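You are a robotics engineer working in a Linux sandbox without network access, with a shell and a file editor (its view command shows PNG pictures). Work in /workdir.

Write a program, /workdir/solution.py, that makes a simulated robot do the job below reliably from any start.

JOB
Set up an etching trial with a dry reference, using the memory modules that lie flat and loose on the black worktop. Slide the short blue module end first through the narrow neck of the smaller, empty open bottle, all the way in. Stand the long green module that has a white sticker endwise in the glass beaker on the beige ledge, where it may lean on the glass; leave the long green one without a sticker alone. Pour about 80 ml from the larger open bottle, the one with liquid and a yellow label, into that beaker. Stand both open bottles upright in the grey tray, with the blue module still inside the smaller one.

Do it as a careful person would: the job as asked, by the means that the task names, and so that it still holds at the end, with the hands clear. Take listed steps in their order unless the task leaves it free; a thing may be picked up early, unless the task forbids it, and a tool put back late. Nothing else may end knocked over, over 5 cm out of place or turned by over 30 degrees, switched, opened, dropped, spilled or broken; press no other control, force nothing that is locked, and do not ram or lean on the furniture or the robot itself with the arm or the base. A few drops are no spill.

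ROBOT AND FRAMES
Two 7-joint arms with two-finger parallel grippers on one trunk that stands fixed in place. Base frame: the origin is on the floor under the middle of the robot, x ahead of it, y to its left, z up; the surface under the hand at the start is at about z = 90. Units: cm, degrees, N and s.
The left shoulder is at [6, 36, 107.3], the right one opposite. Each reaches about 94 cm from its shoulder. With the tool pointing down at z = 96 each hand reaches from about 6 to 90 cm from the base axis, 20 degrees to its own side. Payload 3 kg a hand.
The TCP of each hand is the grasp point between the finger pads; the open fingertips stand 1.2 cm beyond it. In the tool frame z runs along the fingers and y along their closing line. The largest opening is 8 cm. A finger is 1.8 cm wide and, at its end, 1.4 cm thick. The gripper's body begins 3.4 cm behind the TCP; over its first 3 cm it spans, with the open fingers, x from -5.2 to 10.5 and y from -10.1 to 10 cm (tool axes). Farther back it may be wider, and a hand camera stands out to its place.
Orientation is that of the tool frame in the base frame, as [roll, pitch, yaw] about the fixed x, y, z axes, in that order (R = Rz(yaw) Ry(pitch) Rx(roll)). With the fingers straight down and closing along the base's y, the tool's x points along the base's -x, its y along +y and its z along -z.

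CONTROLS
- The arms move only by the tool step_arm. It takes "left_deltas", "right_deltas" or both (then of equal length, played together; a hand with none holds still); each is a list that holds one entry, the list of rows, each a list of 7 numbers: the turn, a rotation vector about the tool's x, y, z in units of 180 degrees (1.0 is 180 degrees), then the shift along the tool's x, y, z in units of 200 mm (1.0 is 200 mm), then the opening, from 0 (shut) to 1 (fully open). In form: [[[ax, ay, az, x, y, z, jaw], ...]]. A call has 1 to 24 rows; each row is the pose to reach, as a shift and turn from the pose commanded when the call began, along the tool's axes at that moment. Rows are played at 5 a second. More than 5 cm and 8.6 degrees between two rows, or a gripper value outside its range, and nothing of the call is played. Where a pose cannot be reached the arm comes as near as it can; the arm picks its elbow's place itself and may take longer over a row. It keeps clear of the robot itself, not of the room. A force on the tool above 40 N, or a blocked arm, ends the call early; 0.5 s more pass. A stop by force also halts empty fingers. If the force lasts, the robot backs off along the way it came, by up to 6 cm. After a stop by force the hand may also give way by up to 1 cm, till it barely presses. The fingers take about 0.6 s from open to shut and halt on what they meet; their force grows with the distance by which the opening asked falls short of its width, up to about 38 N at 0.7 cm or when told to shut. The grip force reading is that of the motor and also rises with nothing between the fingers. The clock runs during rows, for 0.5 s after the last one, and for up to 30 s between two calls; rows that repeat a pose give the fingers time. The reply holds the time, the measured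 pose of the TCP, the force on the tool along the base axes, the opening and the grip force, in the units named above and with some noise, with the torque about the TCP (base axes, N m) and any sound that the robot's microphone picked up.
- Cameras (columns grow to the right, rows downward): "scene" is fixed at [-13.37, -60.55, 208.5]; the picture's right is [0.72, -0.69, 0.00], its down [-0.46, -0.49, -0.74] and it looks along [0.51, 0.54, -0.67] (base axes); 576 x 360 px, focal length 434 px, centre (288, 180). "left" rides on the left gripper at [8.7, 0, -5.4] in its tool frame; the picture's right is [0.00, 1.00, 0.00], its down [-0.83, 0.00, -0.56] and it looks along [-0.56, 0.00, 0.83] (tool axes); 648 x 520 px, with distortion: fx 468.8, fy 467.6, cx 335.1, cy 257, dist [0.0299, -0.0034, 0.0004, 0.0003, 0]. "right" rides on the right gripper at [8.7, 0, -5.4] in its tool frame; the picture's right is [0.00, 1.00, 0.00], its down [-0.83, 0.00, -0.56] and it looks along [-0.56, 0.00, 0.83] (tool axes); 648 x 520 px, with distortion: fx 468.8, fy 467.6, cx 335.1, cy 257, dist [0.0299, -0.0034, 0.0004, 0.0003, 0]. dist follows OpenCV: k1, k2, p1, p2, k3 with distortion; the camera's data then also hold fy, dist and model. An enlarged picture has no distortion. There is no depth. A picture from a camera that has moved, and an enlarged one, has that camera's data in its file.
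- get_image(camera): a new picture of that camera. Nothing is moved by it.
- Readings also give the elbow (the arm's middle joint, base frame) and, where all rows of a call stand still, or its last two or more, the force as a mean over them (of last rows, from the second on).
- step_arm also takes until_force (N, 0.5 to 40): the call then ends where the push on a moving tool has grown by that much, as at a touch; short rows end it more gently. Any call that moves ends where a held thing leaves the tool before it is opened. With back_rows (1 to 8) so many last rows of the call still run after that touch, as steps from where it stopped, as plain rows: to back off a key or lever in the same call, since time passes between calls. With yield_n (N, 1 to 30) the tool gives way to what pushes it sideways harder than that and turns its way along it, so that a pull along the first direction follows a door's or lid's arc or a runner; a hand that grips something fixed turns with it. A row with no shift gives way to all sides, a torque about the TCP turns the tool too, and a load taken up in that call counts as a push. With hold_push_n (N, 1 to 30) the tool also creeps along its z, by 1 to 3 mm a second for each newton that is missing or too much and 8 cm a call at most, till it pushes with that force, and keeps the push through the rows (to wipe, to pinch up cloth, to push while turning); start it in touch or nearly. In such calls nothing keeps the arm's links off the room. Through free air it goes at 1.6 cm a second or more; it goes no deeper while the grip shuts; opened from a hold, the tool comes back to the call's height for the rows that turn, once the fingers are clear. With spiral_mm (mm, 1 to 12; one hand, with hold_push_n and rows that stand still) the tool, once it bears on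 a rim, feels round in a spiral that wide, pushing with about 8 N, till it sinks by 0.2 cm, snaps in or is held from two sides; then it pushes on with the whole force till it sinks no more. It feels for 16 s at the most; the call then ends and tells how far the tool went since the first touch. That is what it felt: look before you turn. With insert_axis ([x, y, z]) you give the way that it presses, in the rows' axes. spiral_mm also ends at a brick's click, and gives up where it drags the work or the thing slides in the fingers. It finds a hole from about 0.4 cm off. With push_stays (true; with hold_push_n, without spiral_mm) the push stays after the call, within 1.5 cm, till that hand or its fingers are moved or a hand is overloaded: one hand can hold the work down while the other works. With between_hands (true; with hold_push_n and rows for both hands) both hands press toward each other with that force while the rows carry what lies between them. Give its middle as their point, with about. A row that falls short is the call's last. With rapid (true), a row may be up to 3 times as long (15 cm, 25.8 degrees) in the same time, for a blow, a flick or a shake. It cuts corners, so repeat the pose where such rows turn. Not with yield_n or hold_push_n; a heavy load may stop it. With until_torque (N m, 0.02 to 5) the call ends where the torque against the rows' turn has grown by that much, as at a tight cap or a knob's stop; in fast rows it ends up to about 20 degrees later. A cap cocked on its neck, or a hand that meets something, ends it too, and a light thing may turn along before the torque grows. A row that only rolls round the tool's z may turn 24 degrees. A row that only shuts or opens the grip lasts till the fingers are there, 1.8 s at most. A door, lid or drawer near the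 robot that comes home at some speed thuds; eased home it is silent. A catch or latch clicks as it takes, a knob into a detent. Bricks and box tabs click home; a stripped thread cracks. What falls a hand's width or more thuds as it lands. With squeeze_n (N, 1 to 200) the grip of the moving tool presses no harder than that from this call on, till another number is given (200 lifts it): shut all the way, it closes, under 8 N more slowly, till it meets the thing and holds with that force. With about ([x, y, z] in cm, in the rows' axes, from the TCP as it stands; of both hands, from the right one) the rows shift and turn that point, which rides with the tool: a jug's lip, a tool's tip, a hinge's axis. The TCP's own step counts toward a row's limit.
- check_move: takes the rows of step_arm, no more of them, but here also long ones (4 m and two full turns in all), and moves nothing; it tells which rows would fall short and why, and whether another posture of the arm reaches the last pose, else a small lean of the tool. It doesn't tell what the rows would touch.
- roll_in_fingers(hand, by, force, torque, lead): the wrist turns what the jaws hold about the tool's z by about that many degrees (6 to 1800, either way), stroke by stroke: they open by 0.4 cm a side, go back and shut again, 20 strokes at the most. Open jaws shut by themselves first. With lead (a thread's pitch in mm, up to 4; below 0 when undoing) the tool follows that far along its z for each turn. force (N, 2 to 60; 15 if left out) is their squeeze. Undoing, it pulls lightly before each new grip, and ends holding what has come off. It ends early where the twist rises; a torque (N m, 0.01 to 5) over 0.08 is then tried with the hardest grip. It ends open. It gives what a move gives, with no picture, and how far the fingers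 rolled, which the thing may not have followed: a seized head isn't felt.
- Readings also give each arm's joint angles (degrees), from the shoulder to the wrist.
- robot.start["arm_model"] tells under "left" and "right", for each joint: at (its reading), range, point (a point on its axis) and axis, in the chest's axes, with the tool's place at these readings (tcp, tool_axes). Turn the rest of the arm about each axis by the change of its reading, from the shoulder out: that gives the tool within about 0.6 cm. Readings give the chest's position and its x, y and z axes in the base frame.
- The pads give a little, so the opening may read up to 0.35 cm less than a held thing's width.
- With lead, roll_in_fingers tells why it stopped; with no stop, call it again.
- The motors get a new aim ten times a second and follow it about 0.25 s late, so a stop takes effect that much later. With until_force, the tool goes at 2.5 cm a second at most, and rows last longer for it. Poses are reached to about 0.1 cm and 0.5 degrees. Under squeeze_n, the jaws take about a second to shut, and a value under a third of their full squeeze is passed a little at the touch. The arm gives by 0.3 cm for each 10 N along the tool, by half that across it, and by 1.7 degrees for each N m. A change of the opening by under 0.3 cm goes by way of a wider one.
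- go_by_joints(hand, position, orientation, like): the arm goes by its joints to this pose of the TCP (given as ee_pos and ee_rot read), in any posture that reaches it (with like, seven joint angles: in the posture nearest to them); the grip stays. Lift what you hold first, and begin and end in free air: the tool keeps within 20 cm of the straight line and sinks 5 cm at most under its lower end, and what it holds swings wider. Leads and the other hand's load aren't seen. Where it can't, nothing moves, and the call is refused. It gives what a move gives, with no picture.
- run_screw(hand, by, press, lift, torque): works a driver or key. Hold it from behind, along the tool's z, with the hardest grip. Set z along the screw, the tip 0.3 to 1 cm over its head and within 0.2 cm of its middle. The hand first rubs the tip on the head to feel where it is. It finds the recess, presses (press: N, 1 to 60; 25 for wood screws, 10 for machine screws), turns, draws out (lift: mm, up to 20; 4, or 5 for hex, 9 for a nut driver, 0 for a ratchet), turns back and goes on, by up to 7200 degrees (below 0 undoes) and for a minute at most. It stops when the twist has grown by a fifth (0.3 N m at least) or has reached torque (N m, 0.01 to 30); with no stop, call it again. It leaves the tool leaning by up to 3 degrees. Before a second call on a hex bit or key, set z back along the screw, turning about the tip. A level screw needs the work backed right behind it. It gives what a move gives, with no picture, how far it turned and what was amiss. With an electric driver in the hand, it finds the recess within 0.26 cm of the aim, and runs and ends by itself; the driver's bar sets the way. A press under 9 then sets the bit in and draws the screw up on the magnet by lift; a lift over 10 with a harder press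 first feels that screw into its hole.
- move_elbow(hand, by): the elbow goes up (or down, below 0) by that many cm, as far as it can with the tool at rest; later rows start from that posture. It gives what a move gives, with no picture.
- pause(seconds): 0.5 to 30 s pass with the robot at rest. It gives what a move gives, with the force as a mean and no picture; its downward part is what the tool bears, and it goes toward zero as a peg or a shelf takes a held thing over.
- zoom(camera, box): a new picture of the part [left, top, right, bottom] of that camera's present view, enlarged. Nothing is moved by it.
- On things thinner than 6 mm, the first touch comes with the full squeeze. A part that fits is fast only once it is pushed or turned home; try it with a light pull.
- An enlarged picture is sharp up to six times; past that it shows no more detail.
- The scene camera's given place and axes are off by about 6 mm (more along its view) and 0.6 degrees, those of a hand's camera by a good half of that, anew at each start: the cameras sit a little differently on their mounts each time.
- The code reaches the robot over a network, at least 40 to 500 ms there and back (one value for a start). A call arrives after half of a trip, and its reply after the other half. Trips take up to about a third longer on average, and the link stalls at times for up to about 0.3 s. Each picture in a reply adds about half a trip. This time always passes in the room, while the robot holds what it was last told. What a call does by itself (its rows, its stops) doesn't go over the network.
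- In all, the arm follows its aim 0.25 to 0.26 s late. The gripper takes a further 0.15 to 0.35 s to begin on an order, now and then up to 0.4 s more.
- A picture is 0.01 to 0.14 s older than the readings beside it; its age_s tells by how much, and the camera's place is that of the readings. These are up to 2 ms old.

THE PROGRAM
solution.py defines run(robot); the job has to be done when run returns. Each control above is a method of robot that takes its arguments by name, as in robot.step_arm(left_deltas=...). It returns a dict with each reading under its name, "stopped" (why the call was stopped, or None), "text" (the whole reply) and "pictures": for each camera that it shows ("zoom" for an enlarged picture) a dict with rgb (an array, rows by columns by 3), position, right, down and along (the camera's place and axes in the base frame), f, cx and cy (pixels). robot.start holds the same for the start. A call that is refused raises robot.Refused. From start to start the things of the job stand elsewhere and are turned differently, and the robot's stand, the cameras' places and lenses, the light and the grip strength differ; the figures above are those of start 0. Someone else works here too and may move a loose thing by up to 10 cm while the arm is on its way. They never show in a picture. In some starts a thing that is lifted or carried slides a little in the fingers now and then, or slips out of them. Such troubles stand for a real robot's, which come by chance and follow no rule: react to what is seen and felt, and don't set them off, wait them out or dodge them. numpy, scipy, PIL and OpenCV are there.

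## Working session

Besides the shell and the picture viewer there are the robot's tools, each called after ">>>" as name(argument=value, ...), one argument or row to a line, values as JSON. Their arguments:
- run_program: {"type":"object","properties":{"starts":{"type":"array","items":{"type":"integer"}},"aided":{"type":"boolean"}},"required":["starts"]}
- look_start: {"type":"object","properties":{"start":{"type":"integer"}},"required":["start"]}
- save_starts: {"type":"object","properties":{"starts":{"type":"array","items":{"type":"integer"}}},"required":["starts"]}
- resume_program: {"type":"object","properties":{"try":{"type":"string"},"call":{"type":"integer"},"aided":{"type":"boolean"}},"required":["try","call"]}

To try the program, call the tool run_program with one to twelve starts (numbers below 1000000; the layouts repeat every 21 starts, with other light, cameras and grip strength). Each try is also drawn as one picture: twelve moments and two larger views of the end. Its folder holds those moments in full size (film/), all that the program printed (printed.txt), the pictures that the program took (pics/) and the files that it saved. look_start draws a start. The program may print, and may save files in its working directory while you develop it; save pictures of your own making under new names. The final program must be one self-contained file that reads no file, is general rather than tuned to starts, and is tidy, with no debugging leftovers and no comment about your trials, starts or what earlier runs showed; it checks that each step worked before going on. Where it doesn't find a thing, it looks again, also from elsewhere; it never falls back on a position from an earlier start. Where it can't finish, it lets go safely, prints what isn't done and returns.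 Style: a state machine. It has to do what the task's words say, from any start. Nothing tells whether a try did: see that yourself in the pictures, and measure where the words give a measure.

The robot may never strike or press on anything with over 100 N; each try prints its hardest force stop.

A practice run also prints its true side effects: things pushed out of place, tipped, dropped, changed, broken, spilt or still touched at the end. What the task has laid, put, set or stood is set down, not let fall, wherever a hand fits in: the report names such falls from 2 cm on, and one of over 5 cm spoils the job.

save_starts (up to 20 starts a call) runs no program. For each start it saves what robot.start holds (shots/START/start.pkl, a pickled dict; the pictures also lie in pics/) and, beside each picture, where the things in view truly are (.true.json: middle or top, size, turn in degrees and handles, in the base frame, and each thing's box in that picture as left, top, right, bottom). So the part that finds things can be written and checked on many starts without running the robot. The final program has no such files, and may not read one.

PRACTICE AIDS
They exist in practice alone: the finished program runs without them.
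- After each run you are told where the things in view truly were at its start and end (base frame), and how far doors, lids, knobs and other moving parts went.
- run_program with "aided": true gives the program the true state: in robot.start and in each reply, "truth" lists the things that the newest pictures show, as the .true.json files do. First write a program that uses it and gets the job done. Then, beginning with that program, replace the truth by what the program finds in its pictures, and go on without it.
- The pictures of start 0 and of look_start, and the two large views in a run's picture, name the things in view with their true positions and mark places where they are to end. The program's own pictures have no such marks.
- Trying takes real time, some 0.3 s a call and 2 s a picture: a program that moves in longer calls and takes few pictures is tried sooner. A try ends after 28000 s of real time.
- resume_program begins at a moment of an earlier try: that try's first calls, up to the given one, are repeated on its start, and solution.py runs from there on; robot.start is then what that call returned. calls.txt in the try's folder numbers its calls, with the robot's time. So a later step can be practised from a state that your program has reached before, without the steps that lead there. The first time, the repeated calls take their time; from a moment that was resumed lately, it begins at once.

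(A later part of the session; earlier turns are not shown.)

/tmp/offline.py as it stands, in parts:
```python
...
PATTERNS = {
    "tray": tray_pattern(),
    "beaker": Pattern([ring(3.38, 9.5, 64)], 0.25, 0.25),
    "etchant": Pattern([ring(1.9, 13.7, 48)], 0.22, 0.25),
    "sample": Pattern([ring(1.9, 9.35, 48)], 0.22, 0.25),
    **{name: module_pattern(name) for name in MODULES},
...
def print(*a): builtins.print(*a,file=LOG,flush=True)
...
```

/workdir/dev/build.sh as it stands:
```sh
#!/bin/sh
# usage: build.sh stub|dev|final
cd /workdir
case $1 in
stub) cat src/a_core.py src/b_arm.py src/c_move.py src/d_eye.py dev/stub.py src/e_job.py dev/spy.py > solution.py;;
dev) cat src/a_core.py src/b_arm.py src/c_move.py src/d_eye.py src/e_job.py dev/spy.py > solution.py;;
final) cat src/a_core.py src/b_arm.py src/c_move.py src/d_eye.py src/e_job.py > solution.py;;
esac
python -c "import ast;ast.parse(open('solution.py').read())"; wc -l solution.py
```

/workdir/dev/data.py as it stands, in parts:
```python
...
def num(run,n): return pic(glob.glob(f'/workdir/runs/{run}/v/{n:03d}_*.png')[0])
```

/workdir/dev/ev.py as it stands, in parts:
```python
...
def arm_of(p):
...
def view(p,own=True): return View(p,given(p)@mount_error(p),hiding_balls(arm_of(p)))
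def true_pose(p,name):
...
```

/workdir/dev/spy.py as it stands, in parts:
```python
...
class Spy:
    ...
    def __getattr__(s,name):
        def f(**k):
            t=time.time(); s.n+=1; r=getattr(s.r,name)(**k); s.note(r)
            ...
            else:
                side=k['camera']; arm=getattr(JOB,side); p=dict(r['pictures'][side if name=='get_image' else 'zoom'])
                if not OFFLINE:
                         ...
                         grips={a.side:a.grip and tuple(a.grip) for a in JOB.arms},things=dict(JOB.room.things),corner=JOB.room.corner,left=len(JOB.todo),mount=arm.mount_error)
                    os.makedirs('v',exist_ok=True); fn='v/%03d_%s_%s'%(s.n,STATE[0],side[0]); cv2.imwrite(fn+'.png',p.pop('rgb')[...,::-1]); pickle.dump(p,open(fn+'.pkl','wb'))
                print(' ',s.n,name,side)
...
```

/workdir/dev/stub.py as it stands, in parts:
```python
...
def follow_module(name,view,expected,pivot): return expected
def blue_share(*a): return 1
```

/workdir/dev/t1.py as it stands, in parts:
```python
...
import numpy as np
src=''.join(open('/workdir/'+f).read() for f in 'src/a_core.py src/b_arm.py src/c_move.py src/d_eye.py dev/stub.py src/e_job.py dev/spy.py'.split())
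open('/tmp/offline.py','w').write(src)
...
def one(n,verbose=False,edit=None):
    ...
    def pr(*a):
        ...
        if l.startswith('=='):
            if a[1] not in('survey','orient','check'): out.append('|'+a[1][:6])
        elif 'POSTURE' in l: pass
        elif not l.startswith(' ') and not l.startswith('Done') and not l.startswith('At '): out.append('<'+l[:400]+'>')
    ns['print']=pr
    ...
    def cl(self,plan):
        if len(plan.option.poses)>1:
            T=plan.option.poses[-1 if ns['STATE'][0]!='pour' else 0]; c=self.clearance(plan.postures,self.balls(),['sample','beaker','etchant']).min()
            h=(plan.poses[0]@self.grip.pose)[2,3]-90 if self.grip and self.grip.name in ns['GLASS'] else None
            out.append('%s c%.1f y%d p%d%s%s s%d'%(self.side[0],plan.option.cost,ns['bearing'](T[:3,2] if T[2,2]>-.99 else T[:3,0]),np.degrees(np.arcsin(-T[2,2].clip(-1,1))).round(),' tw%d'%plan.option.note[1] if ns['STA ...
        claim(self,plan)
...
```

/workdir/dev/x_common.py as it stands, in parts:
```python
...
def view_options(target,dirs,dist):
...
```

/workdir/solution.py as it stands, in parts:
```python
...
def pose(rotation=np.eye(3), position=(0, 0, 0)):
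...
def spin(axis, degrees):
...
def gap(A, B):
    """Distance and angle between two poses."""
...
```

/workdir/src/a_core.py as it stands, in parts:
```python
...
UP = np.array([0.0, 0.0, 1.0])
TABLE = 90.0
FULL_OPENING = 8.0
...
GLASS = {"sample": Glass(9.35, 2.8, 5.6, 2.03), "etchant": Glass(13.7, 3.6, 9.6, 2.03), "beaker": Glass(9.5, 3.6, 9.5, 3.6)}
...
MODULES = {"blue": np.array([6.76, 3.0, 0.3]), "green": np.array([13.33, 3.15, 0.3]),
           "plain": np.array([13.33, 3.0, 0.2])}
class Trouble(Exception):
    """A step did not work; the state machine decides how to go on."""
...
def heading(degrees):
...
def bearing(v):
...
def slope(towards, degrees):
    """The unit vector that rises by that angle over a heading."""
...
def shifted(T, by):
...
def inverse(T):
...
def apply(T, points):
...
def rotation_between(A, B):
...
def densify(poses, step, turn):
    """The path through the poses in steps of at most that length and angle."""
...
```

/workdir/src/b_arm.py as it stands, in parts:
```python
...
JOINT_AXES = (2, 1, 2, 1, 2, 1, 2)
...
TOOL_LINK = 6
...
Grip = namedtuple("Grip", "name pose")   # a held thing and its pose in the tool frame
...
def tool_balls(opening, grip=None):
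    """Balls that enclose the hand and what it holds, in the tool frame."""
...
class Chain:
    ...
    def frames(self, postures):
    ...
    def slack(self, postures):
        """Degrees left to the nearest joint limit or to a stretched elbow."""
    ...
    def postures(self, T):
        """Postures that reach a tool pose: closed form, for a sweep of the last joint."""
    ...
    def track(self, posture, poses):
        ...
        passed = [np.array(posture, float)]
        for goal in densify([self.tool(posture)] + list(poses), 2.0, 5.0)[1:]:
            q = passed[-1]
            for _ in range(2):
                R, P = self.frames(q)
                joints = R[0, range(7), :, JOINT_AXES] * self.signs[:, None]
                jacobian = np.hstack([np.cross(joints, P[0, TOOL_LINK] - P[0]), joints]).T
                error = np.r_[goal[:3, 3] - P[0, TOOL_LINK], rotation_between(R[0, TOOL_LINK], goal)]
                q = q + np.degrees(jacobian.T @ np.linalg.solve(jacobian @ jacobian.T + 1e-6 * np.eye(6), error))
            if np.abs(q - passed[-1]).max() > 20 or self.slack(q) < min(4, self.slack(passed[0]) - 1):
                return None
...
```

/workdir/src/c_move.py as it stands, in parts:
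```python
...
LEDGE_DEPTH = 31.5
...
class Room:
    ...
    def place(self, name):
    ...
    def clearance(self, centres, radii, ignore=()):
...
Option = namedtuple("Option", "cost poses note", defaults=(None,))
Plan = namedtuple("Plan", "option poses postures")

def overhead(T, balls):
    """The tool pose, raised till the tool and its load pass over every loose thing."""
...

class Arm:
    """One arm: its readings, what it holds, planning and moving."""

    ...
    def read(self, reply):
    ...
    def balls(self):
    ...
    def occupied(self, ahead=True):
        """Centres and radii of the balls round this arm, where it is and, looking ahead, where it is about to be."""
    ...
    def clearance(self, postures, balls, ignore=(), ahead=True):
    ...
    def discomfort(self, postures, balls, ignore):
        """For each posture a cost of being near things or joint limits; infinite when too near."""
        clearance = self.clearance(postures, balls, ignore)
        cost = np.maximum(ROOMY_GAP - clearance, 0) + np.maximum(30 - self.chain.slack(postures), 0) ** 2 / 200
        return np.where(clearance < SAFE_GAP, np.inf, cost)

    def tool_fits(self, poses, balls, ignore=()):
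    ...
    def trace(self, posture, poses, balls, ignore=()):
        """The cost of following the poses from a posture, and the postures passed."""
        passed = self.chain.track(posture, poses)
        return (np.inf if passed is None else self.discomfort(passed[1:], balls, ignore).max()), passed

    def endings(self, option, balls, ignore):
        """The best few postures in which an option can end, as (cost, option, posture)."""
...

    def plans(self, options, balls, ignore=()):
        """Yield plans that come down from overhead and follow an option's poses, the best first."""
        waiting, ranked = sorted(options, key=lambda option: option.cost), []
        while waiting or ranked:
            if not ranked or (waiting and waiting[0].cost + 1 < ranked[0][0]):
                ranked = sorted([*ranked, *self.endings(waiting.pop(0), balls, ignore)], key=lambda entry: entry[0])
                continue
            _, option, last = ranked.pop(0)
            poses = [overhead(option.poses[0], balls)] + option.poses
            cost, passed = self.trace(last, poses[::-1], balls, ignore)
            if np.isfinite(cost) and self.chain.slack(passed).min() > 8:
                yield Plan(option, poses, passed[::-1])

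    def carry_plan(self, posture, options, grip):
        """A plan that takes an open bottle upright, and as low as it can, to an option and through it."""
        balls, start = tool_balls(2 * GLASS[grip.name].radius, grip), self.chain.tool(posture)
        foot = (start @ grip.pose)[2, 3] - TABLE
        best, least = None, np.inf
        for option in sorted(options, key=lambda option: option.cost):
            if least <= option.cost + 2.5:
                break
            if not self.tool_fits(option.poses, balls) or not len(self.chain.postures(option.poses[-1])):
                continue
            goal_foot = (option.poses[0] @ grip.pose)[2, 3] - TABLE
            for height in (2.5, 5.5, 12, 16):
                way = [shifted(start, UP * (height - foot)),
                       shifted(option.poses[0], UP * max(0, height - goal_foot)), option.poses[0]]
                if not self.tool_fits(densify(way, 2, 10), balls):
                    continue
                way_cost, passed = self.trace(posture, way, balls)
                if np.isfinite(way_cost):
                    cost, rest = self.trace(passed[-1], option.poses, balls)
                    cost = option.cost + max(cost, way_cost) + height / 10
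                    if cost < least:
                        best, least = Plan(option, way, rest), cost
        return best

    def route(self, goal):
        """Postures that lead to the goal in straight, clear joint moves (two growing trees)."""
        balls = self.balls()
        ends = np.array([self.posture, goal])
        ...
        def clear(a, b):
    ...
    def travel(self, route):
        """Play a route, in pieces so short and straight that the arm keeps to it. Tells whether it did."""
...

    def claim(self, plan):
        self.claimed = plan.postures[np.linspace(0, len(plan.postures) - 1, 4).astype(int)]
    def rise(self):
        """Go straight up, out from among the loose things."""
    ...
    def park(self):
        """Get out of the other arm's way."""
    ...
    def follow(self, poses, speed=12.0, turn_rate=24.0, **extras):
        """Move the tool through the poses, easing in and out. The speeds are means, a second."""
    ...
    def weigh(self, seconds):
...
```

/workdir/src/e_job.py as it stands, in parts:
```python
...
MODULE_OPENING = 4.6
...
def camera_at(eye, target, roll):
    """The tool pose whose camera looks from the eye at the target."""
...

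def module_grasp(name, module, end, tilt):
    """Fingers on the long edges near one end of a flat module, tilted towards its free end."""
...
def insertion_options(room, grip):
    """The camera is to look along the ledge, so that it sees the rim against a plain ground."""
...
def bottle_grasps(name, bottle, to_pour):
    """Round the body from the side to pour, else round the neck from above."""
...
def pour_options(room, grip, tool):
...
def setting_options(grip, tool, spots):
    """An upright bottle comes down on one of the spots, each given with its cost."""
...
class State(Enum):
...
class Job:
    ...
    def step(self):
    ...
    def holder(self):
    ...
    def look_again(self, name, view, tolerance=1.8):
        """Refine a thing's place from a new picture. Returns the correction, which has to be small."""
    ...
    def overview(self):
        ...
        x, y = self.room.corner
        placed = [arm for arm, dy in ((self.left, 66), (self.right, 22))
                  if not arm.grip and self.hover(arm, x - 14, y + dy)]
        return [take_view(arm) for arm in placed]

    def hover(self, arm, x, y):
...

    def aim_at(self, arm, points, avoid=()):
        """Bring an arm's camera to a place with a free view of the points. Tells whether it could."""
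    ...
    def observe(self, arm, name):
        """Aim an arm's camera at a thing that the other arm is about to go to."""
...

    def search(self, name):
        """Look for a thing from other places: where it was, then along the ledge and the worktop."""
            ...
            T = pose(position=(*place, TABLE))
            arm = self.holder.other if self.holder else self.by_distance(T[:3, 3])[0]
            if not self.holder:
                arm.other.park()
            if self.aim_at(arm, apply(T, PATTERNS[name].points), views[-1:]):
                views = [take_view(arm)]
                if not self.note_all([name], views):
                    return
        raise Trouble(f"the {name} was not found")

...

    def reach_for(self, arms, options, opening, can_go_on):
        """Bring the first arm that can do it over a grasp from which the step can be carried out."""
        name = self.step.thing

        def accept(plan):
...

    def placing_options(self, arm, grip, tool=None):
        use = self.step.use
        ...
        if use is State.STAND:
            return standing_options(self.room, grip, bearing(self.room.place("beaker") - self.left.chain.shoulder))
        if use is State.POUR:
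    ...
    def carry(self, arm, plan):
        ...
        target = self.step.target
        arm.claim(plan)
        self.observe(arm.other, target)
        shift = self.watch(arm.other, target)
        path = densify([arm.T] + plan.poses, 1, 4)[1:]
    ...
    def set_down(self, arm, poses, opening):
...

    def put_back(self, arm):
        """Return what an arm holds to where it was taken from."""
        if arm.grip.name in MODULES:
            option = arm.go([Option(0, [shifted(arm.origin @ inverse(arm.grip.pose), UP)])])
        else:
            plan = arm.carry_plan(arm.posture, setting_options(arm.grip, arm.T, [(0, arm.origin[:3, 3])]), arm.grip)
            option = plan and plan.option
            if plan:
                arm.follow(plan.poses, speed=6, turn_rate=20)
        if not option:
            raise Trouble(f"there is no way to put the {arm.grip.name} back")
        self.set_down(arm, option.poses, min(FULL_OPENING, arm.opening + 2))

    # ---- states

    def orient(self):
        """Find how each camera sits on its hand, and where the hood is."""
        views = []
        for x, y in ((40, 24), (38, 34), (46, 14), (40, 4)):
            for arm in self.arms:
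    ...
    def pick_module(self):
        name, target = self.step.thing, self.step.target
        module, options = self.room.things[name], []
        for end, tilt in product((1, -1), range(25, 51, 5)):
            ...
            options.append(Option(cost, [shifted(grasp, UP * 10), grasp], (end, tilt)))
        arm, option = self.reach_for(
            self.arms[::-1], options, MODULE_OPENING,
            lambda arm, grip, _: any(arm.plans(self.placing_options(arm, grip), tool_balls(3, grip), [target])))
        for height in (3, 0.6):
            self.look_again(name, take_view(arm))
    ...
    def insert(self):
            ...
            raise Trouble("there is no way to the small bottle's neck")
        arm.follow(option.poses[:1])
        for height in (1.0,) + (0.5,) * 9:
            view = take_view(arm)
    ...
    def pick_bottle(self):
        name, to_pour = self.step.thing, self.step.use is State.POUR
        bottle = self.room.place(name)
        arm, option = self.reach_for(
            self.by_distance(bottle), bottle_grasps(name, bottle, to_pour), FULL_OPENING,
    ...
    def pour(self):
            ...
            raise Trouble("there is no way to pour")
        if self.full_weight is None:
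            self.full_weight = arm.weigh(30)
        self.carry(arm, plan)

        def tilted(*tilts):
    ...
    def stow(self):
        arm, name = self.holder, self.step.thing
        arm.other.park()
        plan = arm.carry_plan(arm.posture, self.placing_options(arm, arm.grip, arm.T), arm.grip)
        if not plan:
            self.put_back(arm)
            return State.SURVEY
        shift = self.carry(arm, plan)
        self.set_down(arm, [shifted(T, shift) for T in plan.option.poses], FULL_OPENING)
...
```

```bash
cd /workdir; python - <<'E'
s=open('src/b_arm.py').read()
a=s.index('        for goal in densify([self.tool(posture)]'); b=s.index('            if np.abs(q - passed[-1])')
s=s[:a]+'''        for goal in densify([self.tool(posture)] + list(poses), 2.0, 5.0)[1:]:
            R, P = self.frames(passed[-1])
            joints = R[0, range(7), :, JOINT_AXES] * self.signs[:, None]
            jacobian = np.hstack([np.cross(joints, P[0, TOOL_LINK] - P[0]), joints]).T
            error = np.r_[goal[:3, 3] - P[0, TOOL_LINK], rotation_between(R[0, TOOL_LINK], goal)]
            q = passed[-1] + np.degrees(jacobian.T @ np.linalg.solve(jacobian @ jacobian.T + 1e-6 * np.eye(6), error))
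'''+s[b:]
open('src/b_arm.py','w').write(s)
s=open('src/c_move.py').read()
s=s.replace('Plan = namedtuple("Plan", "option poses postures")','Plan = namedtuple("Plan", "cost option poses postures")')
s=s.replace('''            _, option, last = ranked.pop(0)''','''            cost, option, last = ranked.pop(0)''').replace('''            cost, passed = self.trace(last, poses[::-1], balls, ignore)
            if np.isfinite(cost) and self.chain.slack(passed).min() > 8:
                yield Plan(option, poses, passed[::-1])''','''            on_way, passed = self.trace(last, poses[::-1], balls, ignore)
            if np.isfinite(on_way) and self.chain.slack(passed).min() > 8:
                yield Plan(cost + on_way / 2, option, poses, passed[::-1])''')
s=s.replace('best, least = Plan(option, way, rest), cost','best, least = Plan(cost, option, way, rest), cost')
a=s.index('    def go('); b=s.index('    def claim')
s=s[:a]+'''    def start_on(self, plan):
        """Travel to where a plan begins. Tells whether that was possible."""
        for _ in range(3):
            route = self.route(plan.postures[0])
            if not route:
                break
            if self.travel(route):
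                self.claim(plan)
                return True
        return False

    def go(self, options, ignore=()):
        """Travel to overhead of the best option that can be carried out; None if there is none."""
        self.rise()
        return next((plan.option for plan in islice(self.plans(options, self.balls(), ignore), 10)
                     if self.start_on(plan)), None)

'''+s[b:]
open('src/c_move.py','w').write(s)
s=open('src/e_job.py').read()
a=s.index('    def reach_for'); b=s.index('    def placing_options')
s=s[:a]+'''    def reach_for(self, options, opening):
        """Bring an arm over the grasp from which the whole step is carried out with most ease."""
        name, choices = self.step.thing, []
        for arm in self.arms:
            arm.park()
        for arm in self.arms:
            least = np.inf
            for rank, plan in enumerate(islice(arm.plans(options, tool_balls(opening), [name]), 40)):
                if least < plan.cost + 1 + rank / 2:
                    break
                onward = self.onward_plan(arm, plan)
                if onward:
                    choices.append((plan.cost + onward.cost, arm, plan))
                    least = min(least, choices[-1][0])
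        for _, arm, plan in sorted(choices, key=lambda choice: choice[0]):
            if arm.start_on(plan):
                arm.asked_opening = opening
                return arm, plan.option
        raise Trouble(f"there is no way to take the {name}")

    def onward_plan(self, arm, taking):
        """How the step would go on after a grasp; None if it could not."""
        name, tool = self.step.thing, taking.poses[-1]
        thing = self.room.things.pop(name)
        grip = Grip(name, inverse(tool) @ thing)
        options = self.placing_options(arm, grip, tool)
        if name in MODULES:
            plan = next(arm.plans(options, tool_balls(MODULES[name][1], grip), [self.step.target]), None)
        else:
            plan = arm.carry_plan(taking.postures[-1], options, grip)
        self.room.things[name] = thing
        return plan

'''+s[b:]
a=s.index('        arm, option = self.reach_for(\n            self.arms[::-1]'); b=s.index('        for height in (3, 0.6)')
s=s[:a]+'        arm, option = self.reach_for(options, MODULE_OPENING)\n'+s[b:]
s=s.replace('''        name, target = self.step.thing, self.step.target
        module, options''','''        name = self.step.thing
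        module, options''')
a=s.index('        bottle = self.room.place(name)\n        arm, option'); b=s.index('        arm.follow(option.poses[:1])\n        shift = self.look_again(name')
s=s[:a]+'        arm, option = self.reach_for(bottle_grasps(name, self.room.place(name), to_pour), FULL_OPENING)\n'+s[b:]
open('src/e_job.py','w').write(s)
s=open('dev/t1.py').read()
s=s.replace("out.append('<'+l[:400]+'>')","out.append('<'+l[-200:]+'>')").replace("'%s c%.1f y%d","'%s c%.1f y%d").replace("plan.option.cost,ns['bearing']","plan.cost,ns['bearing']").replace("out.append('|'+a[1][:6])","out.append('|'+a[1][:2])")
open('dev/t1.py','w').write(s)
E
(OMP_NUM_THREADS=1 timeout 570 python -u dev/t1.py 0 1 2 3 4 5 6 7 8 9 10 > /tmp/o1 2>&1 &  OMP_NUM_THREADS=1 timeout 570 python -u dev/t1.py 17 18 11 12 13 14 15 16 19 20 >/tmp/o2 2>&1; wait); cat /tmp/o1 /tmp/o2 | cut -c1-420
```

```text
0 |pi r c4.9 y72 p45 s31 |in r c2.1 y-89 p45 s28 |pi r c4.8 y81 p45 s38 |st r c3.4 y-29 p65 s14 |pi r c1.5 y14 p20 s56 |po r c2.4 y15 p20 tw0 h2 s32 |st r c3.3 y-74 p20 h6 s31 |pi l c2.2 y-59 p70 s28 |st l c2.6 y-60 p70 h6 s28 <The job is done.> <END real 26> go 72
1 |pi r c3.8 y72 p45 s37 |in r c3.7 y120 p45 s19 |pi r c4.0 y81 p45 s43 |st r c5.5 y-30 p65 s10 |pi r c2.5 y29 p20 s41 |po r c2.6 y15 p20 tw0 h2 s42 <POUR: there is no view of the beaker> |re |po r c2.6 y15 p20 tw0 h2 s42 <POUR: there is no view of the beaker> |re |po r c2.6 y15 p20 tw0 h2 s42 <POUR: there is no view of the beaker> |re |po r c2.6 y15 p20 tw0 h2 s42 <POUR: there is no view of the beaker> |re |po r c2.
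2 |pi l c5.2 y72 p60 s16 |in l c1.3 y-90 p30 s57 |pi r c4.5 y81 p50 s38 |st r c4.3 y0 p60 s9 |pi r c2.1 y45 p20 s28 |po r c2.6 y30 p20 tw0 h2 s22 |st r c3.4 y-104 p20 h6 s27 |pi l c1.1 y29 p90 s32 |st l c2.3 y30 p90 h6 s62 <The job is done.> <END real 43> go 86
3 |pi l c3.8 y72 p45 s26 |in l c1.2 y-90 p45 s53 |pi r c4.2 y81 p45 s40 |st r c3.9 y-14 p65 s18 |pi l c1.4 y-120 p20 s34 |po l c3.4 y-134 p20 tw-30 h2 s18 |st l c4.8 y-89 p20 h12 s13 |pi l c1.7 y119 p90 s26 |st l c3.7 y120 p90 h6 s44 <The job is done.> <END real 71> go 92
4 |pi r c3.6 y72 p45 s37 |in r c2.9 y89 p45 s19 |pi r c3.9 y81 p45 s43 |st r c3.4 y-15 p65 s13 |pi l c1.9 y90 p20 s37 |po l c2.8 y60 p20 tw0 h2 s46 |st l c3.0 y104 p20 h6 s41 |pi l c1.1 y-30 p90 s59 |st l c3.8 y-45 p90 h6 s49 <The job is done.> <END real 41> go 74
5 |pi l c3.8 y72 p45 s30 |in l c1.4 y-90 p45 s42 |pi r c5.0 y81 p45 s39 |st r c3.9 y-29 p65 s8 |pi l c0.7 y-165 p20 s49 |po l c3.9 y-90 p20 tw30 h2 s19 |st l c2.9 y-134 p20 h6 s31 |pi r c1.8 y-59 p90 s17 |st r c2.2 y-59 p90 h2 s52 <The job is done.> <END real 36> go 66
6 |pi r c4.7 y72 p45 s31 |in r c2.2 y-89 p45 s29 |pi r c4.8 y81 p45 s36 |st r c5.1 y45 p65 s23 |pi l c1.5 y45 p20 s27 |po l c2.4 y44 p20 tw0 h2 s40 |st l c2.5 y44 p20 h6 s53 |pi r c0.5 y-90 p90 s32 |st r c2.5 y-120 p90 h2 s58 <The job is done.> <END real 29> go 65
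7 |pi l c5.0 y72 p55 s14 |in l c1.2 y-90 p35 s68 |pi r c5.4 y81 p55 s23 |st r c3.7 y0 p55 s11 |pi r c1.9 y29 p20 s37 |po r c3.1 y15 p20 tw60 h2 s18 |st r c2.8 y15 p20 h6 s25 |pi l c1.2 y-30 p90 s36 |st l c3.5 y-44 p90 h16 s27 <The job is done.> <END real 32> go 72
8 |pi l c4.2 y72 p45 s29 |in l c1.3 y-90 p45 s55 |pi r c4.7 y81 p45 s39 |st r c3.9 y-29 p65 s9 |pi l c0.8 y119 p20 s35 |po l c4.0 y60 p20 tw0 h12 s55 |st l c2.7 y60 p20 h6 s34 |pi r c0.8 y-120 p90 s25 |st r c2.3 y-119 p90 h6 s42 <The job is done.> <END real 34> go 70
9 |pi r c4.8 y72 p45 s37 |in r c3.1 y120 p45 s27 |pi r c4.2 y81 p45 s43 |st r c3.6 y-45 p65 s20 |pi l c1.1 y59 p20 s31 |po l c3.8 y-15 p20 tw60 h2 s23 |st l c2.6 y0 p20 h6 s21 |pi l c1.2 y-59 p90 s29 |st l c3.8 y-60 p90 h6 s31 <The job is done.> <END real 39> go 95
10 |pi l c3.9 y72 p45 s30 |in l c1.2 y-90 p45 s55 |pi r c4.7 y81 p45 s39 |st r c3.8 y-14 p65 s17 |pi l c1.0 y-105 p20 s40 |po l c3.1 y-135 p20 tw-30 h2 s22 |st l c3.8 y-164 p20 h16 s57 |pi r c1.9 y-120 p90 s20 |st r c2.5 y-134 p90 h6 s27 <The job is done.> <END real 31> go 66
17 |pi l c3.7 y72 p45 s30 |in l c1.2 y-90 p45 s56 |pi l c5.3 y81 p55 s12 |st l c4.3 y0 p55 s15 <y", line 29, in step_arm
    q=s.chain[h].track(s.q[h],P); assert q is not None,'stall'; s.q[h]=q[-1]; s.t+=len(rows)/5+.5
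                                         ^^^^^^^^^^^^^
AssertionError: stall
> <END real 7> go 32
18 |pi l c5.2 y72 p60 s20 |in l c1.9 y-75 p30 s53 |pi r c6.3 y81 p60 s23 |st r c4.1 y-29 p50 s13 |pi r c1.6 y29 p20 s50 |po r c2.6 y15 p20 tw0 h2 s27 |st r c3.1 y-59 p20 h6 s28 |pi l c1.1 y-30 p90 s54 |st l c3.0 y-45 p90 h12 s38 <The job is done.> <END real 30> go 70
11 |pi r c3.6 y72 p45 s30 |in r c2.1 y90 p45 s32 |pi l c4.3 y81 p45 s24 |st l c5.0 y-45 p65 s9 |pi r c1.4 y29 p20 s49 |po r c2.4 y30 p20 tw0 h2 s21 |st r c3.0 y-14 p20 h6 s25 |pi l c1.1 y90 p90 s37 |st l c3.4 y59 p90 h2 s15 <The job is done.> <END real 26> go 78
12 |pi l c3.7 y72 p45 s26 |in l c1.2 y-90 p45 s51 |pi r c4.2 y81 p45 s40 |st r c4.7 y150 p25 s64 |pi l c0.7 y-149 p20 s41 |po l c2.7 y-150 p20 tw-30 h2 s23 |st l c3.7 y-164 p20 h16 s53 |pi r c2.9 y-120 p70 s19 |st r c3.4 y-75 p70 h2 s25 <The job is done.> <END real 34> go 96
13 |pi l c4.8 y72 p50 s8 |in <y", line 29, in step_arm
    q=s.chain[h].track(s.q[h],P); assert q is not None,'stall'; s.q[h]=q[-1]; s.t+=len(rows)/5+.5
                                         ^^^^^^^^^^^^^
AssertionError: stall
> <END real 1> go 12
14 |pi r c4.6 y72 p45 s26 |in r c2.3 y90 p45 s23 |pi r c5.1 y81 p45 s32 |st r c3.5 y-15 p65 s18 |pi l c1.8 y180 p20 s49 |po l c3.5 y-120 p20 tw-30 h2 s17 |st l c2.7 y-104 p20 h6 s26 |pi r c0.9 y-120 p90 s32 |st r c2.3 y-119 p90 h6 s51 <The job is done.> <END real 24> go 64
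15 |pi r c3.6 y72 p45 s35 |in r c4.3 y-60 p45 s12 |pi r c3.8 y81 p45 s40 |st r c3.4 y-30 p65 s11 |pi r c1.8 y-14 p20 s61 |po r c2.6 y-29 p20 tw0 h2 s36 |st r c2.9 y-74 p20 h6 s29 |pi l c1.9 y-59 p70 s29 |st l c3.4 y-60 p70 h16 s27 <The job is done.> <END real 27> go 66
16 |pi r c5.2 y72 p40 s39 |in r c2.6 y-75 p50 s21 |pi r c3.9 y81 p45 s39 |st r c3.9 y-29 p65 s15 |pi r c1.5 y14 p20 s46 |po r c2.4 y15 p20 tw0 h2 s21 |st r c3.0 y-44 p20 h6 s31 |pi l c2.0 y-30 p70 s40 |st l c3.5 y-44 p70 h16 s30 <The job is done.> <END real 20> go 59
19 |pi l c4.7 y72 p50 s8 |in <y", line 29, in step_arm
    q=s.chain[h].track(s.q[h],P); assert q is not None,'stall'; s.q[h]=q[-1]; s.t+=len(rows)/5+.5
                                         ^^^^^^^^^^^^^
AssertionError: stall
> <END real 1> go 10
20 |pi l c5.4 y72 p60 s16 |in l c1.4 y-90 p30 s53 |pi r c3.9 y81 p45 s43 |st r c3.8 y-15 p65 s10 |pi l c2.0 y180 p20 s32 |po l c3.6 y-135 p20 tw-30 h2 s19 |st l c4.6 y135 p20 h12 s51 |pi r c1.9 y-149 p90 s16 |st r c3.0 y-134 p90 h6 s19 <The job is done.> <END real 82> go 85
```

```bash
cd /workdir; python - <<'E'
s=open('src/c_move.py').read()
s=s.replace('np.maximum(30 - self.chain.slack(postures), 0) ** 2 / 200','(np.maximum(30 - self.chain.slack(postures), 0) / 13) ** 3')
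s=s.replace('yield Plan(cost + on_way / 2, option','yield Plan(cost + on_way - self.discomfort(last[None], balls, ignore)[0], option')
open('src/c_move.py','w').write(s)
E
cat > /tmp/d.py <<'E'
import sys; sys.path.insert(0,'dev')
import t1,numpy as np
load=t1.load
def ld():
    ns=load(); A=ns['Arm']; go=A.go; so=A.start_on; en=A.endings; C=ns['Counter']()
    def g(self,options,ignore=()):
        C.clear(); r=go(self,options,ignore)
        if r is None: print('FAIL',self.side,len(options),dict(C),sorted(round(o.cost,1) for o in options)[::8]); raise KeyError
        return r
    def s(self,plan):
        r=so(self,plan); C['route']+=1
        if not r: print('  noroute',ns['STATE'][0],self.side,self.posture.round(),plan.postures[0].round(),plan.poses[0][:3,3].round(),self.clearance(plan.postures[:1],self.balls(),ahead=False))
        return r
    def e(self,o,b,i):
        r=list(en(self,o,b,i)); C['fits']+=self.tool_fits(o.poses,b,i); C['ik']+=len(self.chain.postures(o.poses[-1]))>0; C['end']+=len(r)>0; return r
    A.go=g; A.start_on=s; A.endings=e; return ns
t1.load=ld
for n in sys.argv[1:]: t1.one(int(n))
E
OMP_NUM_THREADS=1 timeout 570 python -u /tmp/d.py 1 20 | cut -c1-330; python -c "
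import pickle; print(pickle.load(open('shots/0/start.pkl','rb'))['arm_model']['left']['range'])"
```

```text
  noroute pick_module right [-21. -26. -22. 113.  -9.  91.  49.] [-30.  -7.  45. 132.  66.  45.  79.] [ 58. -13. 107.] [5.6]
FAIL left 12 {'fits': np.int64(12), 'ik': 10, 'end': 0} [0.0, 2.4]
1 |pi r c2.9 y72 p45 s37 |in r c3.4 y120 p45 s19 |pi r c3.0 y81 p45 s43 |st r c7.0 y-30 p65 s10 <C),sorted(round(o.cost,1) for o in options)[::8]); raise KeyError
                                                                                                              ^^^^^^^^^^^^^^
KeyError
> <END real 9> go 38
FAIL right 112 {'fits': np.int64(61), 'ik': 13, 'end': 0} [np.float64(2.4), np.float64(2.4), np.float64(2.4), np.float64(2.8), np.float64(2.8), np.float64(2.8), np.float64(3.1), np.float64(3.5), np.float64(3.8), np.float64(4.2), np.float64(4.2), np.float64(4.9), np.float64(5.3), np.float64(5.7)]
20 |pi l c4.6 y72 p60 s16 |in l c1.4 y-90 p30 s53 |pi r c3.6 y81 p40 s44 |st r c2.8 y-15 p70 s15 |pi l c1.9 y105 p20 s22 |po l c3.6 y90 p20 tw30 h6 s52 <C),sorted(round(o.cost,1) for o in options)[::8]); raise KeyError
                                                                                                              ^^^^^^^^^^^^^^
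KeyError
> <END real 55> go 52
[[-164.0, 164.0], [-99.0, 99.0], [-164.0, 164.0], [6.0, 174.0], [-164.0, 164.0], [-33.0, 179.0], [-209.0, 119.0]]
```

```bash
cd /workdir; python - <<'E'
s=open('src/c_move.py').read()
s=s.replace('''class Arm:
''','''def cheapest_first(options, work_out, least_extra):
    """Yield the plans for the options in about the order of their cost, working out no more than that takes."""
    waiting, ready = sorted(options, key=lambda option: option.cost), []
    while waiting or ready:
        if ready and (not waiting or ready[0].cost < waiting[0].cost + least_extra):
            yield ready.pop(0)
        else:
            ready = sorted([*ready, *work_out(waiting.pop(0))], key=lambda plan: plan.cost)


class Arm:
''')
a=s.index('    def endings'); b=s.index('    def route')
s=s[:a]+'''    def plans(self, options, balls, ignore=()):
        """Yield plans that come down from overhead and follow an option's poses."""

        def work_out(option):
            ends = self.chain.postures(option.poses[-1]) if self.tool_fits(option.poses, balls, ignore) else []
            if not len(ends):
                return
            poses = [overhead(option.poses[0], balls)] + option.poses
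            change = np.abs(ends - self.posture)
            travel = (change.max(1) + change[:, [0, 2]].min(1) + np.abs(ends - self.home)[:, :3].max(1)) / 120
            costs = self.discomfort(ends, balls, ignore) + travel
            for _ in range(3):
                best = costs.argmin()
                if np.isfinite(costs[best]):
                    cost, passed = self.trace(ends[best], poses[::-1], balls, ignore)
                    if np.isfinite(cost):
                        yield Plan(option.cost + cost + travel[best], option, poses, passed[::-1])
                    costs[np.abs(ends - ends[best]).max(1) < 30] = np.inf

        return cheapest_first(options, work_out, 1.2)

    def carry_plans(self, posture, options, grip):
        """Yield plans that take an open bottle upright, and as low as they can, to an option and through it."""
        balls, start = tool_balls(2 * GLASS[grip.name].radius, grip), self.chain.tool(posture)
        foot = (start @ grip.pose)[2, 3] - TABLE

        def work_out(option):
            if not self.tool_fits(option.poses, balls) or not len(self.chain.postures(option.poses[-1])):
                return
            goal_foot = (option.poses[0] @ grip.pose)[2, 3] - TABLE
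            for height in (2.5, 5.5, 12, 16):
                way = [shifted(start, UP * (height - foot)),
                       shifted(option.poses[0], UP * max(0, height - goal_foot)), option.poses[0]]
                if self.tool_fits(densify(way, 2, 10), balls):
                    way_cost, passed = self.trace(posture, way, balls)
                    cost, rest = self.trace(passed[-1], option.poses, balls) if np.isfinite(way_cost) else (np.inf, None)
                    if np.isfinite(cost):
                        yield Plan(option.cost + max(cost, way_cost) + height / 6, option, way, rest)
                        return

        return cheapest_first(options, work_out, 3.0)

'''+s[b:]
s=s.replace('''        return (np.inf if passed is None else self.discomfort(passed[1:], balls, ignore).max()), passed''','''        if passed is None or self.chain.slack(passed[1:]).min() < 8:
            return np.inf, None
        return self.discomfort(passed[1:], balls, ignore).max(), passed''')
s=s.replace('''    def go(self, options, ignore=()):''','''    def go(self, options):''').replace('self.plans(options, self.balls(), ignore), 10)','self.plans(options, self.balls()), 10)')
open('src/c_move.py','w').write(s)

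s=open('src/e_job.py').read()
s=s.replace('''        placed = [arm for arm, dy in ((self.left, 66), (self.right, 22))
                  if not arm.grip and self.hover(arm, x - 14, y + dy)]
''','''        inner_first = sorted(self.arms, key=lambda arm: arm.outwards * arm.T[1, 3])
        placed = [arm for arm in inner_first if not arm.grip and self.hover(arm, x - 14, y + 44 + arm.outwards * 22)]
''')
a=s.index('    def aim_at'); b=s.index('    def search')
s=s[:a]+'''    def observe(self, arm):
        """Aim an arm's camera at the target that the other arm is about to go to."""
        if not arm.go(view_options(arm, self.step.target, self.room.things[self.step.target])):
            raise Trouble(f"there is no view of the {self.step.target}")

'''+s[b:]
s=s.replace('''            if self.aim_at(arm, apply(T, PATTERNS[name].points), views[-1:]):''','''            if arm.go(view_options(arm, name, T, views)):''')
s=s.replace('''def module_grasp(''','''def view_options(arm, name, T, earlier=()):
    """Places, away from those of earlier views, where an arm's camera sees a thing past the other arm."""
    centres, radii = arm.other.occupied()
    points, options = apply(T, PATTERNS[name].points), []
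    for towards, rise, distance in product(range(0, 360, 30), (35, 50, 65, 80), (36, 52)):
        eye = points.mean(0) + slope(towards, rise) * distance
        rays = np.linspace(points[::6], eye, 20)[1:]
        hidden = (cdist(rays.reshape(-1, 3), centres) < radii).any(1).reshape(len(rays), -1).any(0).mean()
        if hidden < 0.6 and all(np.linalg.norm(eye - view.position) > 18 for view in earlier):
            cost = 8 * hidden + abs(rise - 65) / 20 + distance / 40
            options += [Option(cost, [camera_at(eye, points.mean(0), roll)]) for roll in range(0, 360, 90)]
    return options


def module_grasp(''')
a=s.index('    def reach_for'); b=s.index('    def placing_options')
s=s[:a]+'''    def reach_for(self, options, opening):
        """Bring an arm over the grasp from which the whole step is carried out with most ease."""
        name, choices = self.step.thing, []
        for arm in self.arms:
            arm.park()
        for arm in self.arms:
            least = np.inf
            for rank, plan in enumerate(islice(arm.plans(options, tool_balls(opening), [name]), 40)):
                if least < plan.cost + 1 + rank / 2:
                    break
                thing = self.room.things.pop(name)
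                onward = self.placing_plan(arm, plan.postures[-1], Grip(name, inverse(plan.poses[-1]) @ thing))
                self.room.things[name], arm.claimed = thing, arm.claimed[:0]
                if onward:
                    choices.append((plan.cost + onward.cost, arm, plan))
                    least = min(least, choices[-1][0])
        for _, arm, plan in sorted(choices, key=lambda choice: choice[0]):
            if arm.start_on(plan):
                arm.asked_opening = opening
                return arm, plan.option
        raise Trouble(f"there is no way to take the {name}")

    def placing_plan(self, arm, posture, grip):
        """The best way to bring a held thing to the step's target while the other hand can watch, or None."""
        target, options = self.step.target, self.placing_options(arm, grip, arm.chain.tool(posture))
        if grip.name in MODULES:
            plans = arm.plans(options, tool_balls(MODULES[grip.name][1], grip), [target])
        else:
            plans = arm.carry_plans(posture, options, grip)
        for plan in islice(plans, 4):
            arm.claim(plan)
            if self.step.use is State.INSERT or any(arm.other.plans(
                    view_options(arm.other, target, self.room.things[target]), arm.other.balls())):
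                return plan
        return None

    def approach(self):
        """Plan the held thing's way, bring a module over the target, and aim the other camera. Returns arm and plan."""
        arm = self.holder
        arm.other.park()
        if arm.grip.name in MODULES:
            arm.rise()
        plan = self.placing_plan(arm, arm.posture, arm.grip)
        if not plan or (arm.grip.name in MODULES and not arm.start_on(plan)):
            self.put_back(arm)
            raise Trouble(f"there is no way to the {self.step.target} with this grasp")
        if self.step.use is not State.INSERT:
            self.observe(arm.other)
        return arm, plan

'''+s[b:]
s=s.replace('def placing_options(self, arm, grip, tool=None):','def placing_options(self, arm, grip, tool):')
s=s.replace('''bearing(self.room.place("beaker") - self.left.chain.shoulder))''','''bearing(self.room.place("beaker") - self.left.chain.shoulder))''')
s=s.replace('''        arm.claim(plan)
        self.observe(arm.other, target)
        shift = self.watch''','''        shift = self.watch''')
a=s.index('    def put_back'); b=s.index('    # ---- states')
s=s[:a]+'''    def put_back(self, arm):
        """Set what an arm holds down where it was taken from or, a bottle, on a free spot of the ledge."""
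        if arm.grip.name in MODULES:
            option = arm.go([Option(0, [shifted(arm.origin @ inverse(arm.grip.pose), UP)])])
        else:
            below = (arm.T @ arm.grip.pose)[:3, 3] * (1, 1, 0) + UP * TABLE
            spots = [arm.origin[:3, 3], below] + [below + heading(a) * 10 for a in range(0, 360, 45)]
            spots = [(np.linalg.norm(spot - below) / 10, spot) for spot in spots
                     if 5 < self.room.corner[0] - spot[0] < LEDGE_DEPTH - 5]
            plan = next(arm.carry_plans(arm.posture, setting_options(arm.grip, arm.T, spots), arm.grip), None)
            option = plan and plan.option
            if plan:
                arm.follow(plan.poses, speed=6, turn_rate=20)
        if not option:
            raise Trouble(f"there is no way to put the {arm.grip.name} back")
        self.set_down(arm, option.poses, min(FULL_OPENING, arm.opening + 3))
        arm.rise()

'''+s[b:]
s=s.replace('''        arm = self.holder
        arm.other.park()
        option = arm.go(insertion_options(self.room, arm.grip), ignore=["sample"])
        if not option:
            raise Trouble("there is no way to the small bottle's neck")
        arm.follow(option.poses[:1])
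''','''        arm, (_, option, *_) = self.approach()
        arm.follow(option.poses[:1])
''')
s=s.replace('''        arm = self.holder
        arm.other.park()
        option = arm.go(self.placing_options(arm, arm.grip), ignore=["beaker"])
        if not option:
            raise Trouble("there is no way to the beaker")
        self.observe(arm.other, "beaker")
        way, shift = [T @ arm.grip.pose for T in option.poses], np.zeros(3)''','''        arm, plan = self.approach()
        way, shift = [T @ arm.grip.pose for T in plan.option.poses], np.zeros(3)''')
s=s.replace('''        arm = self.holder
        arm.other.park()
        plan = arm.carry_plan(arm.posture, pour_options(self.room, arm.grip, arm.T), arm.grip)
        if not plan:
            raise Trouble("there is no way to pour")
        if self.full_weight is None:
            self.full_weight = arm.weigh(30)
''','''        if self.full_weight is None:
            self.full_weight = self.holder.weigh(30)
        arm, plan = self.approach()
''')
s=s.replace('''        arm, name = self.holder, self.step.thing
        arm.other.park()
        plan = arm.carry_plan(arm.posture, self.placing_options(arm, arm.grip, arm.T), arm.grip)
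        if not plan:
            self.put_back(arm)
            return State.SURVEY
''','''        name = self.step.thing
        arm, plan = self.approach()
''')
open('src/e_job.py','w').write(s)
s=open('dev/t1.py').read()
s=s.replace("if len(plan.option.poses)>1:","if len(plan.option.poses)>1 and (self.grip or sys._getframe(1).f_code.co_name=='start_on') and not (self.grip and self.grip.name in ns['MODULES'] and sys._getframe(1).f_code.co_name!='start_on'):")
open('dev/t1.py','w').write(s)
E
(OMP_NUM_THREADS=1 timeout 570 python -u dev/t1.py 0 1 2 3 4 5 6 7 8 9 10 > /tmp/o1 2>&1 &  OMP_NUM_THREADS=1 timeout 570 python -u dev/t1.py 17 18 11 12 13 14 15 16 19 20 >/tmp/o2 2>&1; wait); cat /tmp/o1 /tmp/o2 | cut -c1-350 | sed 's/<The job is done.> <END real//; s/ p45//g; s/ p20//g; s/ p90//g; s/|[a-z][a-z] /|/g'
```

```text
0 |r c3.9 y72 s31 |r c2.0 y-89 s28 |r c3.8 y81 s38 |r c2.7 y-14 p65 s22 |r c1.5 y14 s56 |r c2.5 y15 tw0 h2 s32 |r c3.7 y-59 h6 s22 |l c2.2 y-59 p70 s28 |l c2.9 y-60 p70 h2 s28  32> go 69
1 |r c2.7 y72 s40 |r c3.1 y-90 s28 |r c3.0 y81 s43 |r c3.8 y29 p65 s39 |r c3.1 y45 s22 |r c3.0 y15 tw0 h2 s42 |r c3.3 y-14 h6 s20 |l c1.4 y59 s59 |l c5.1 y59 h16 s18  82> go 104
2 |l c4.4 y72 p60 s16 |l c1.3 y-90 p30 s58 |r c3.5 y81 p50 s38 |r c3.7 y14 p60 s16 |l c2.8 y59 s18 |l c2.9 y60 tw0 h2 s29 |l c3.8 y-30 h2 s41 |l c1.1 y29 s32 |l c5.5 y15 h12 s62  86> go 88
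3 |l c3.0 y72 s26 |l c1.2 y-90 s53 |r c3.1 y81 s39 |r c3.0 y-15 p65 s24 |l c1.5 y-120 s37 |l c2.9 y-119 tw-30 h2 s27 |l c5.0 y90 h12 s58 |l c1.7 y-59 s32 |l c4.5 y-60 h2 s34  95> go 96
4 |r c2.8 y72 s37 |r c2.6 y89 s19 |r c2.9 y81 s43 |r c3.0 y0 p65 s21 |r c1.8 y45 s26 |r c3.0 y15 tw0 h2 s25 |r c3.5 y-59 h6 s29 |l c1.1 y-30 s59 |l c4.5 y-45 h16 s35  52> go 66
5 |l c2.9 y72 s30 |l c1.4 y-90 s42 |r c3.6 y81 s39 |r c2.8 y-29 p65 s15 |l c1.1 y-165 s49 |l c4.1 y-90 tw30 h2 s19 |l c3.3 y-119 h2 s23 |r c1.6 y-59 s17 |r c2.4 y-59 h2 s52  40> go 69
6 |r c3.5 y72 s31 |r c2.2 y-89 s29 |r c3.4 y81 s36 |r c4.1 y45 p65 s23 |l c1.5 y45 s27 |l c2.6 y44 tw0 h2 s40 |l c2.8 y44 h2 s53 |r c0.9 y0 s27 |r c2.6 y-15 h2 s58  31> go 52
7 |l c4.2 y72 p55 s14 |l c1.2 y-90 p35 s68 |r c4.3 y81 p55 s28 |r c3.2 y15 p55 s14 |r c1.6 y29 s35 |r c3.3 y15 tw60 h2 s26 |r c3.2 y15 h6 s25 |l c1.6 y59 s25 |l c4.7 y59 h16 s27  58> go 90
8 |l c3.3 y72 s29 |l c1.3 y-90 s55 |r c3.7 y81 s39 |r c3.0 y-14 p65 s15 |l c0.8 y119 s35 |l c4.9 y60 tw0 h12 s56 |l c3.1 y60 h6 s34 |r c1.2 y29 s25 |r c2.7 y44 h2 s37  45> go 72
17 |l c2.9 y72 s30 |l c1.2 y-90 s56 |l c4.8 y81 p60 s19 |l c2.9 y-15 p50 s20 <y", line 29, in step_arm
    q=s.chain[h].track(s.q[h],P); assert q is not None,'stall'; s.q[h]=q[-1]; s.t+=len(rows)/5+.5
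                                         ^^^^^^^^^^^^^
AssertionError: stall
> <END real 10> go 30
18 |l c4.4 y72 p60 s20 |l c1.9 y-75 p30 s53 |r c4.5 y81 p60 s23 |r c3.5 y-44 p50 s17 |l c0.9 y90 s32 |l c3.3 y30 tw0 h2 s45 |l c2.9 y14 h6 s43 |r c0.8 y-120 s38 |r c4.1 y-119 h2 s13  48> go 80
11 |r c2.8 y72 s30 |r c2.1 y90 s32 |l c3.3 y81 s24 |l c3.7 y-60 p65 s15 |r c1.5 y29 s44 |r c2.8 y30 tw0 h2 s21 |r c3.3 y-14 h6 s25 |l c1.1 y90 s37 |l c3.9 y59 h2 s15  52> go 89
12 |l c2.9 y72 s26 |l c1.2 y-90 s51 |r c3.5 y81 p40 s45 |r c4.7 y134 p30 s53 |l c1.2 y-149 s42 |l c3.8 y179 tw-60 h2 s29 |l c4.6 y-179 h16 s58 |r c2.3 y-120 p50 s26 |r c5.0 y119 p50 h2 s14  88> go 89
13 |l c4.0 y72 p55 s15 |l c1.3 y-90 p35 s46 |r c3.0 y81 s33 |r c3.0 y0 p65 s20 |l c2.2 y-90 s31 |l c3.1 y-105 tw-30 h2 s22 |l c5.1 y120 h12 s53 |r c1.2 y119 s19 |r c2.8 y120 h2 s23  51> go 83
14 |r c3.5 y72 s31 |r c1.9 y90 s22 |r c3.7 y81 s38 |r c2.6 y-14 p65 s24 |l c1.9 y165 s49 |l c3.7 y-119 tw-30 h2 s18 |l c3.2 y-104 h6 s26 |r c1.1 y29 s32 |r c3.0 y44 h6 s32  47> go 65
15 |r c2.8 y72 s35 |r c4.1 y-105 s22 |r c3.0 y81 s40 |r c2.8 y-15 p65 s22 |r c1.8 y-14 s61 |r c2.8 y-29 tw0 h2 s36 |r c3.2 y-74 h6 s29 |l c1.9 y-59 p70 s27 |l c4.5 y-59 p70 h16 s27  49> go 69
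16 |r c3.4 y72 s35 |r c2.3 y-89 s28 |r c3.1 y81 s39 |r c2.9 y-29 p65 s22 |r c1.4 y0 s52 |r c2.6 y0 tw0 h2 s26 |r c3.3 y-29 h6 s21 |l c2.0 y-30 p70 s40 |l c4.5 y-44 p70 h16 s30  30> go 57
19 |l c3.9 y72 p55 s14 |l c1.2 y-90 p35 s50 |r c2.9 y81 s34 |r c2.7 y-15 p65 s15 |l c1.4 y-120 s45 |l c2.9 y-119 tw-30 h2 s22 |l c4.0 y-119 h12 s27 |r c1.9 y150 s15 |r c3.3 y134 h2 s21  40> go 78
20 |l c4.5 y72 p60 s15 |l c1.4 y-90 p30 s53 |r c3.0 y81 s43 |r c3.1 y0 p65 s19 |l c1.0 y105 s22 |l c4.0 y90 tw30 h6 s52 l c4.0 y60 tw0 h6 s40 |l c3.0 y44 h6 s43 |r c1.5 y119 p70 s22 |r c3.3 y135 p70 h2 s19  69> go 85
```

```bash
cd /workdir; cat > /tmp/h.py <<'E'
import sys; sys.path.insert(0,'dev')
from ev import *
for n in (33,40,42,44,75,84):
    p=num('013_start0',n); v=view(p); a=arm_of(p); name,g=a.grip
    if name=='green': g=g@pose(spin(UP,180))
    t=time.time(); T=follow_module(name,v,a.T@g,a.T[:3,3])
    for sl,sw in ((1.0,0),(-.4,12)):
        T2=follow_module(name,v,a.T@pose(spin((0,1,0),sw))@g@pose(position=(sl,0,0)),a.T[:3,3]) ; print('     ',np.round(gap(T,T2),2),'%.1fs'%(time.time()-t))
for n in (40,44,52,85,159,161,177,181):
    p=num('013_start0',n); print(n,'%.3f'%blue_share(view(p),true_pose(p,'sample')[:3,3],1.5,5.5),end=' | ')
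E
OMP_NUM_THREADS=1 python /tmp/h.py; python - <<'E'
s=open('/workdir/dev/spy.py').read()
s=s.replace("side=k['camera']; arm=getattr(JOB,side);","side=k['camera']; arm=getattr(JOB,side); STATE[1:]=[name[0]];").replace("fn='v/%03d_%s_%s'%(s.n,STATE[0],side[0])","fn='v/%03d_%s_%s%s'%(s.n,STATE[0],side[0],'z'*(name=='zoom'))")
open('/workdir/dev/spy.py','w').write(s)
E
dev/build.sh dev; python -m pyflakes solution.py 2>/dev/null | head
```

```text
  module 0.92 [ 0.32 -0.08  0.  ] [-0.48 -2.78 -0.29]
  module 0.93 [-0.68 -0.08 -0.05] [ 0.69 -4.15 -0.13]
      [0.06 1.81] 1.4s
  module 0.94 [ 0.36 -0.09 -0.68] [ 0.28  7.44 -0.14]
      [0.04 1.98] 2.8s
  module 0.99 [ 0.33 -0.08  0.01] [ 0.5  -3.18  0.22]
  module 0.99 [-0.67 -0.07  0.01] [ 0.3  -3.39  0.17]
      [0.   0.29] 1.3s
  module 0.99 [ 0.37 -0.08 -0.64] [0.26 8.63 0.12]
      [0.   0.28] 2.8s
  module 0.99 [ 0.33 -0.09 -0.01] [ 0.22 -3.09  0.26]
  module 0.99 [-0.67 -0.09 -0.  ] [-0.06 -3.18  0.17]
      [0.01 0.3 ] 1.5s
  module 0.99 [ 0.37 -0.09 -0.67] [0.14 8.08 0.06]
      [0.01 0.85] 2.8s
  module 0.99 [ 0.32 -0.06 -0.01] [ 0.86 -2.78  0.21]
  module 0.99 [-0.68 -0.06 -0.01] [ 0.52 -3.34  0.1 ]
      [0.   0.66] 1.4s
  module 0.98 [ 0.33 -0.06 -0.48] [0.73 6.55 0.3 ]
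      [0.17 2.68] 1.4s
  module 0.95 [0.02 0.   0.19] [-1.76 -0.52 -0.09]
  module 0.96 [-0.98  0.    0.2 ] [-2.03 -0.73 -0.12]
      [0.01 0.35] 2.0s
  module 0.96 [ 0.04  0.   -1.  ] [-2.02 11.24  0.11]
      [0.01 0.33] 2.0s
  module 0.98 [0.02 0.03 0.16] [-1.34 -0.33 -0.14]
  module 0.80 [0.22 0.03 0.17] [-1.    1.25 -0.13]
      [1.2  1.62] 0.1s
  module 0.99 [ 0.03  0.03 -1.03] [-1.36 11.49 -0.06]
      [0.  0.2] 0.1s
40 0.000 | 44 0.000 | 52 0.000 | 85 0.012 | 159 0.001 | 161 0.000 | 177 0.016 | 181 0.000 | 1626 solution.py
```

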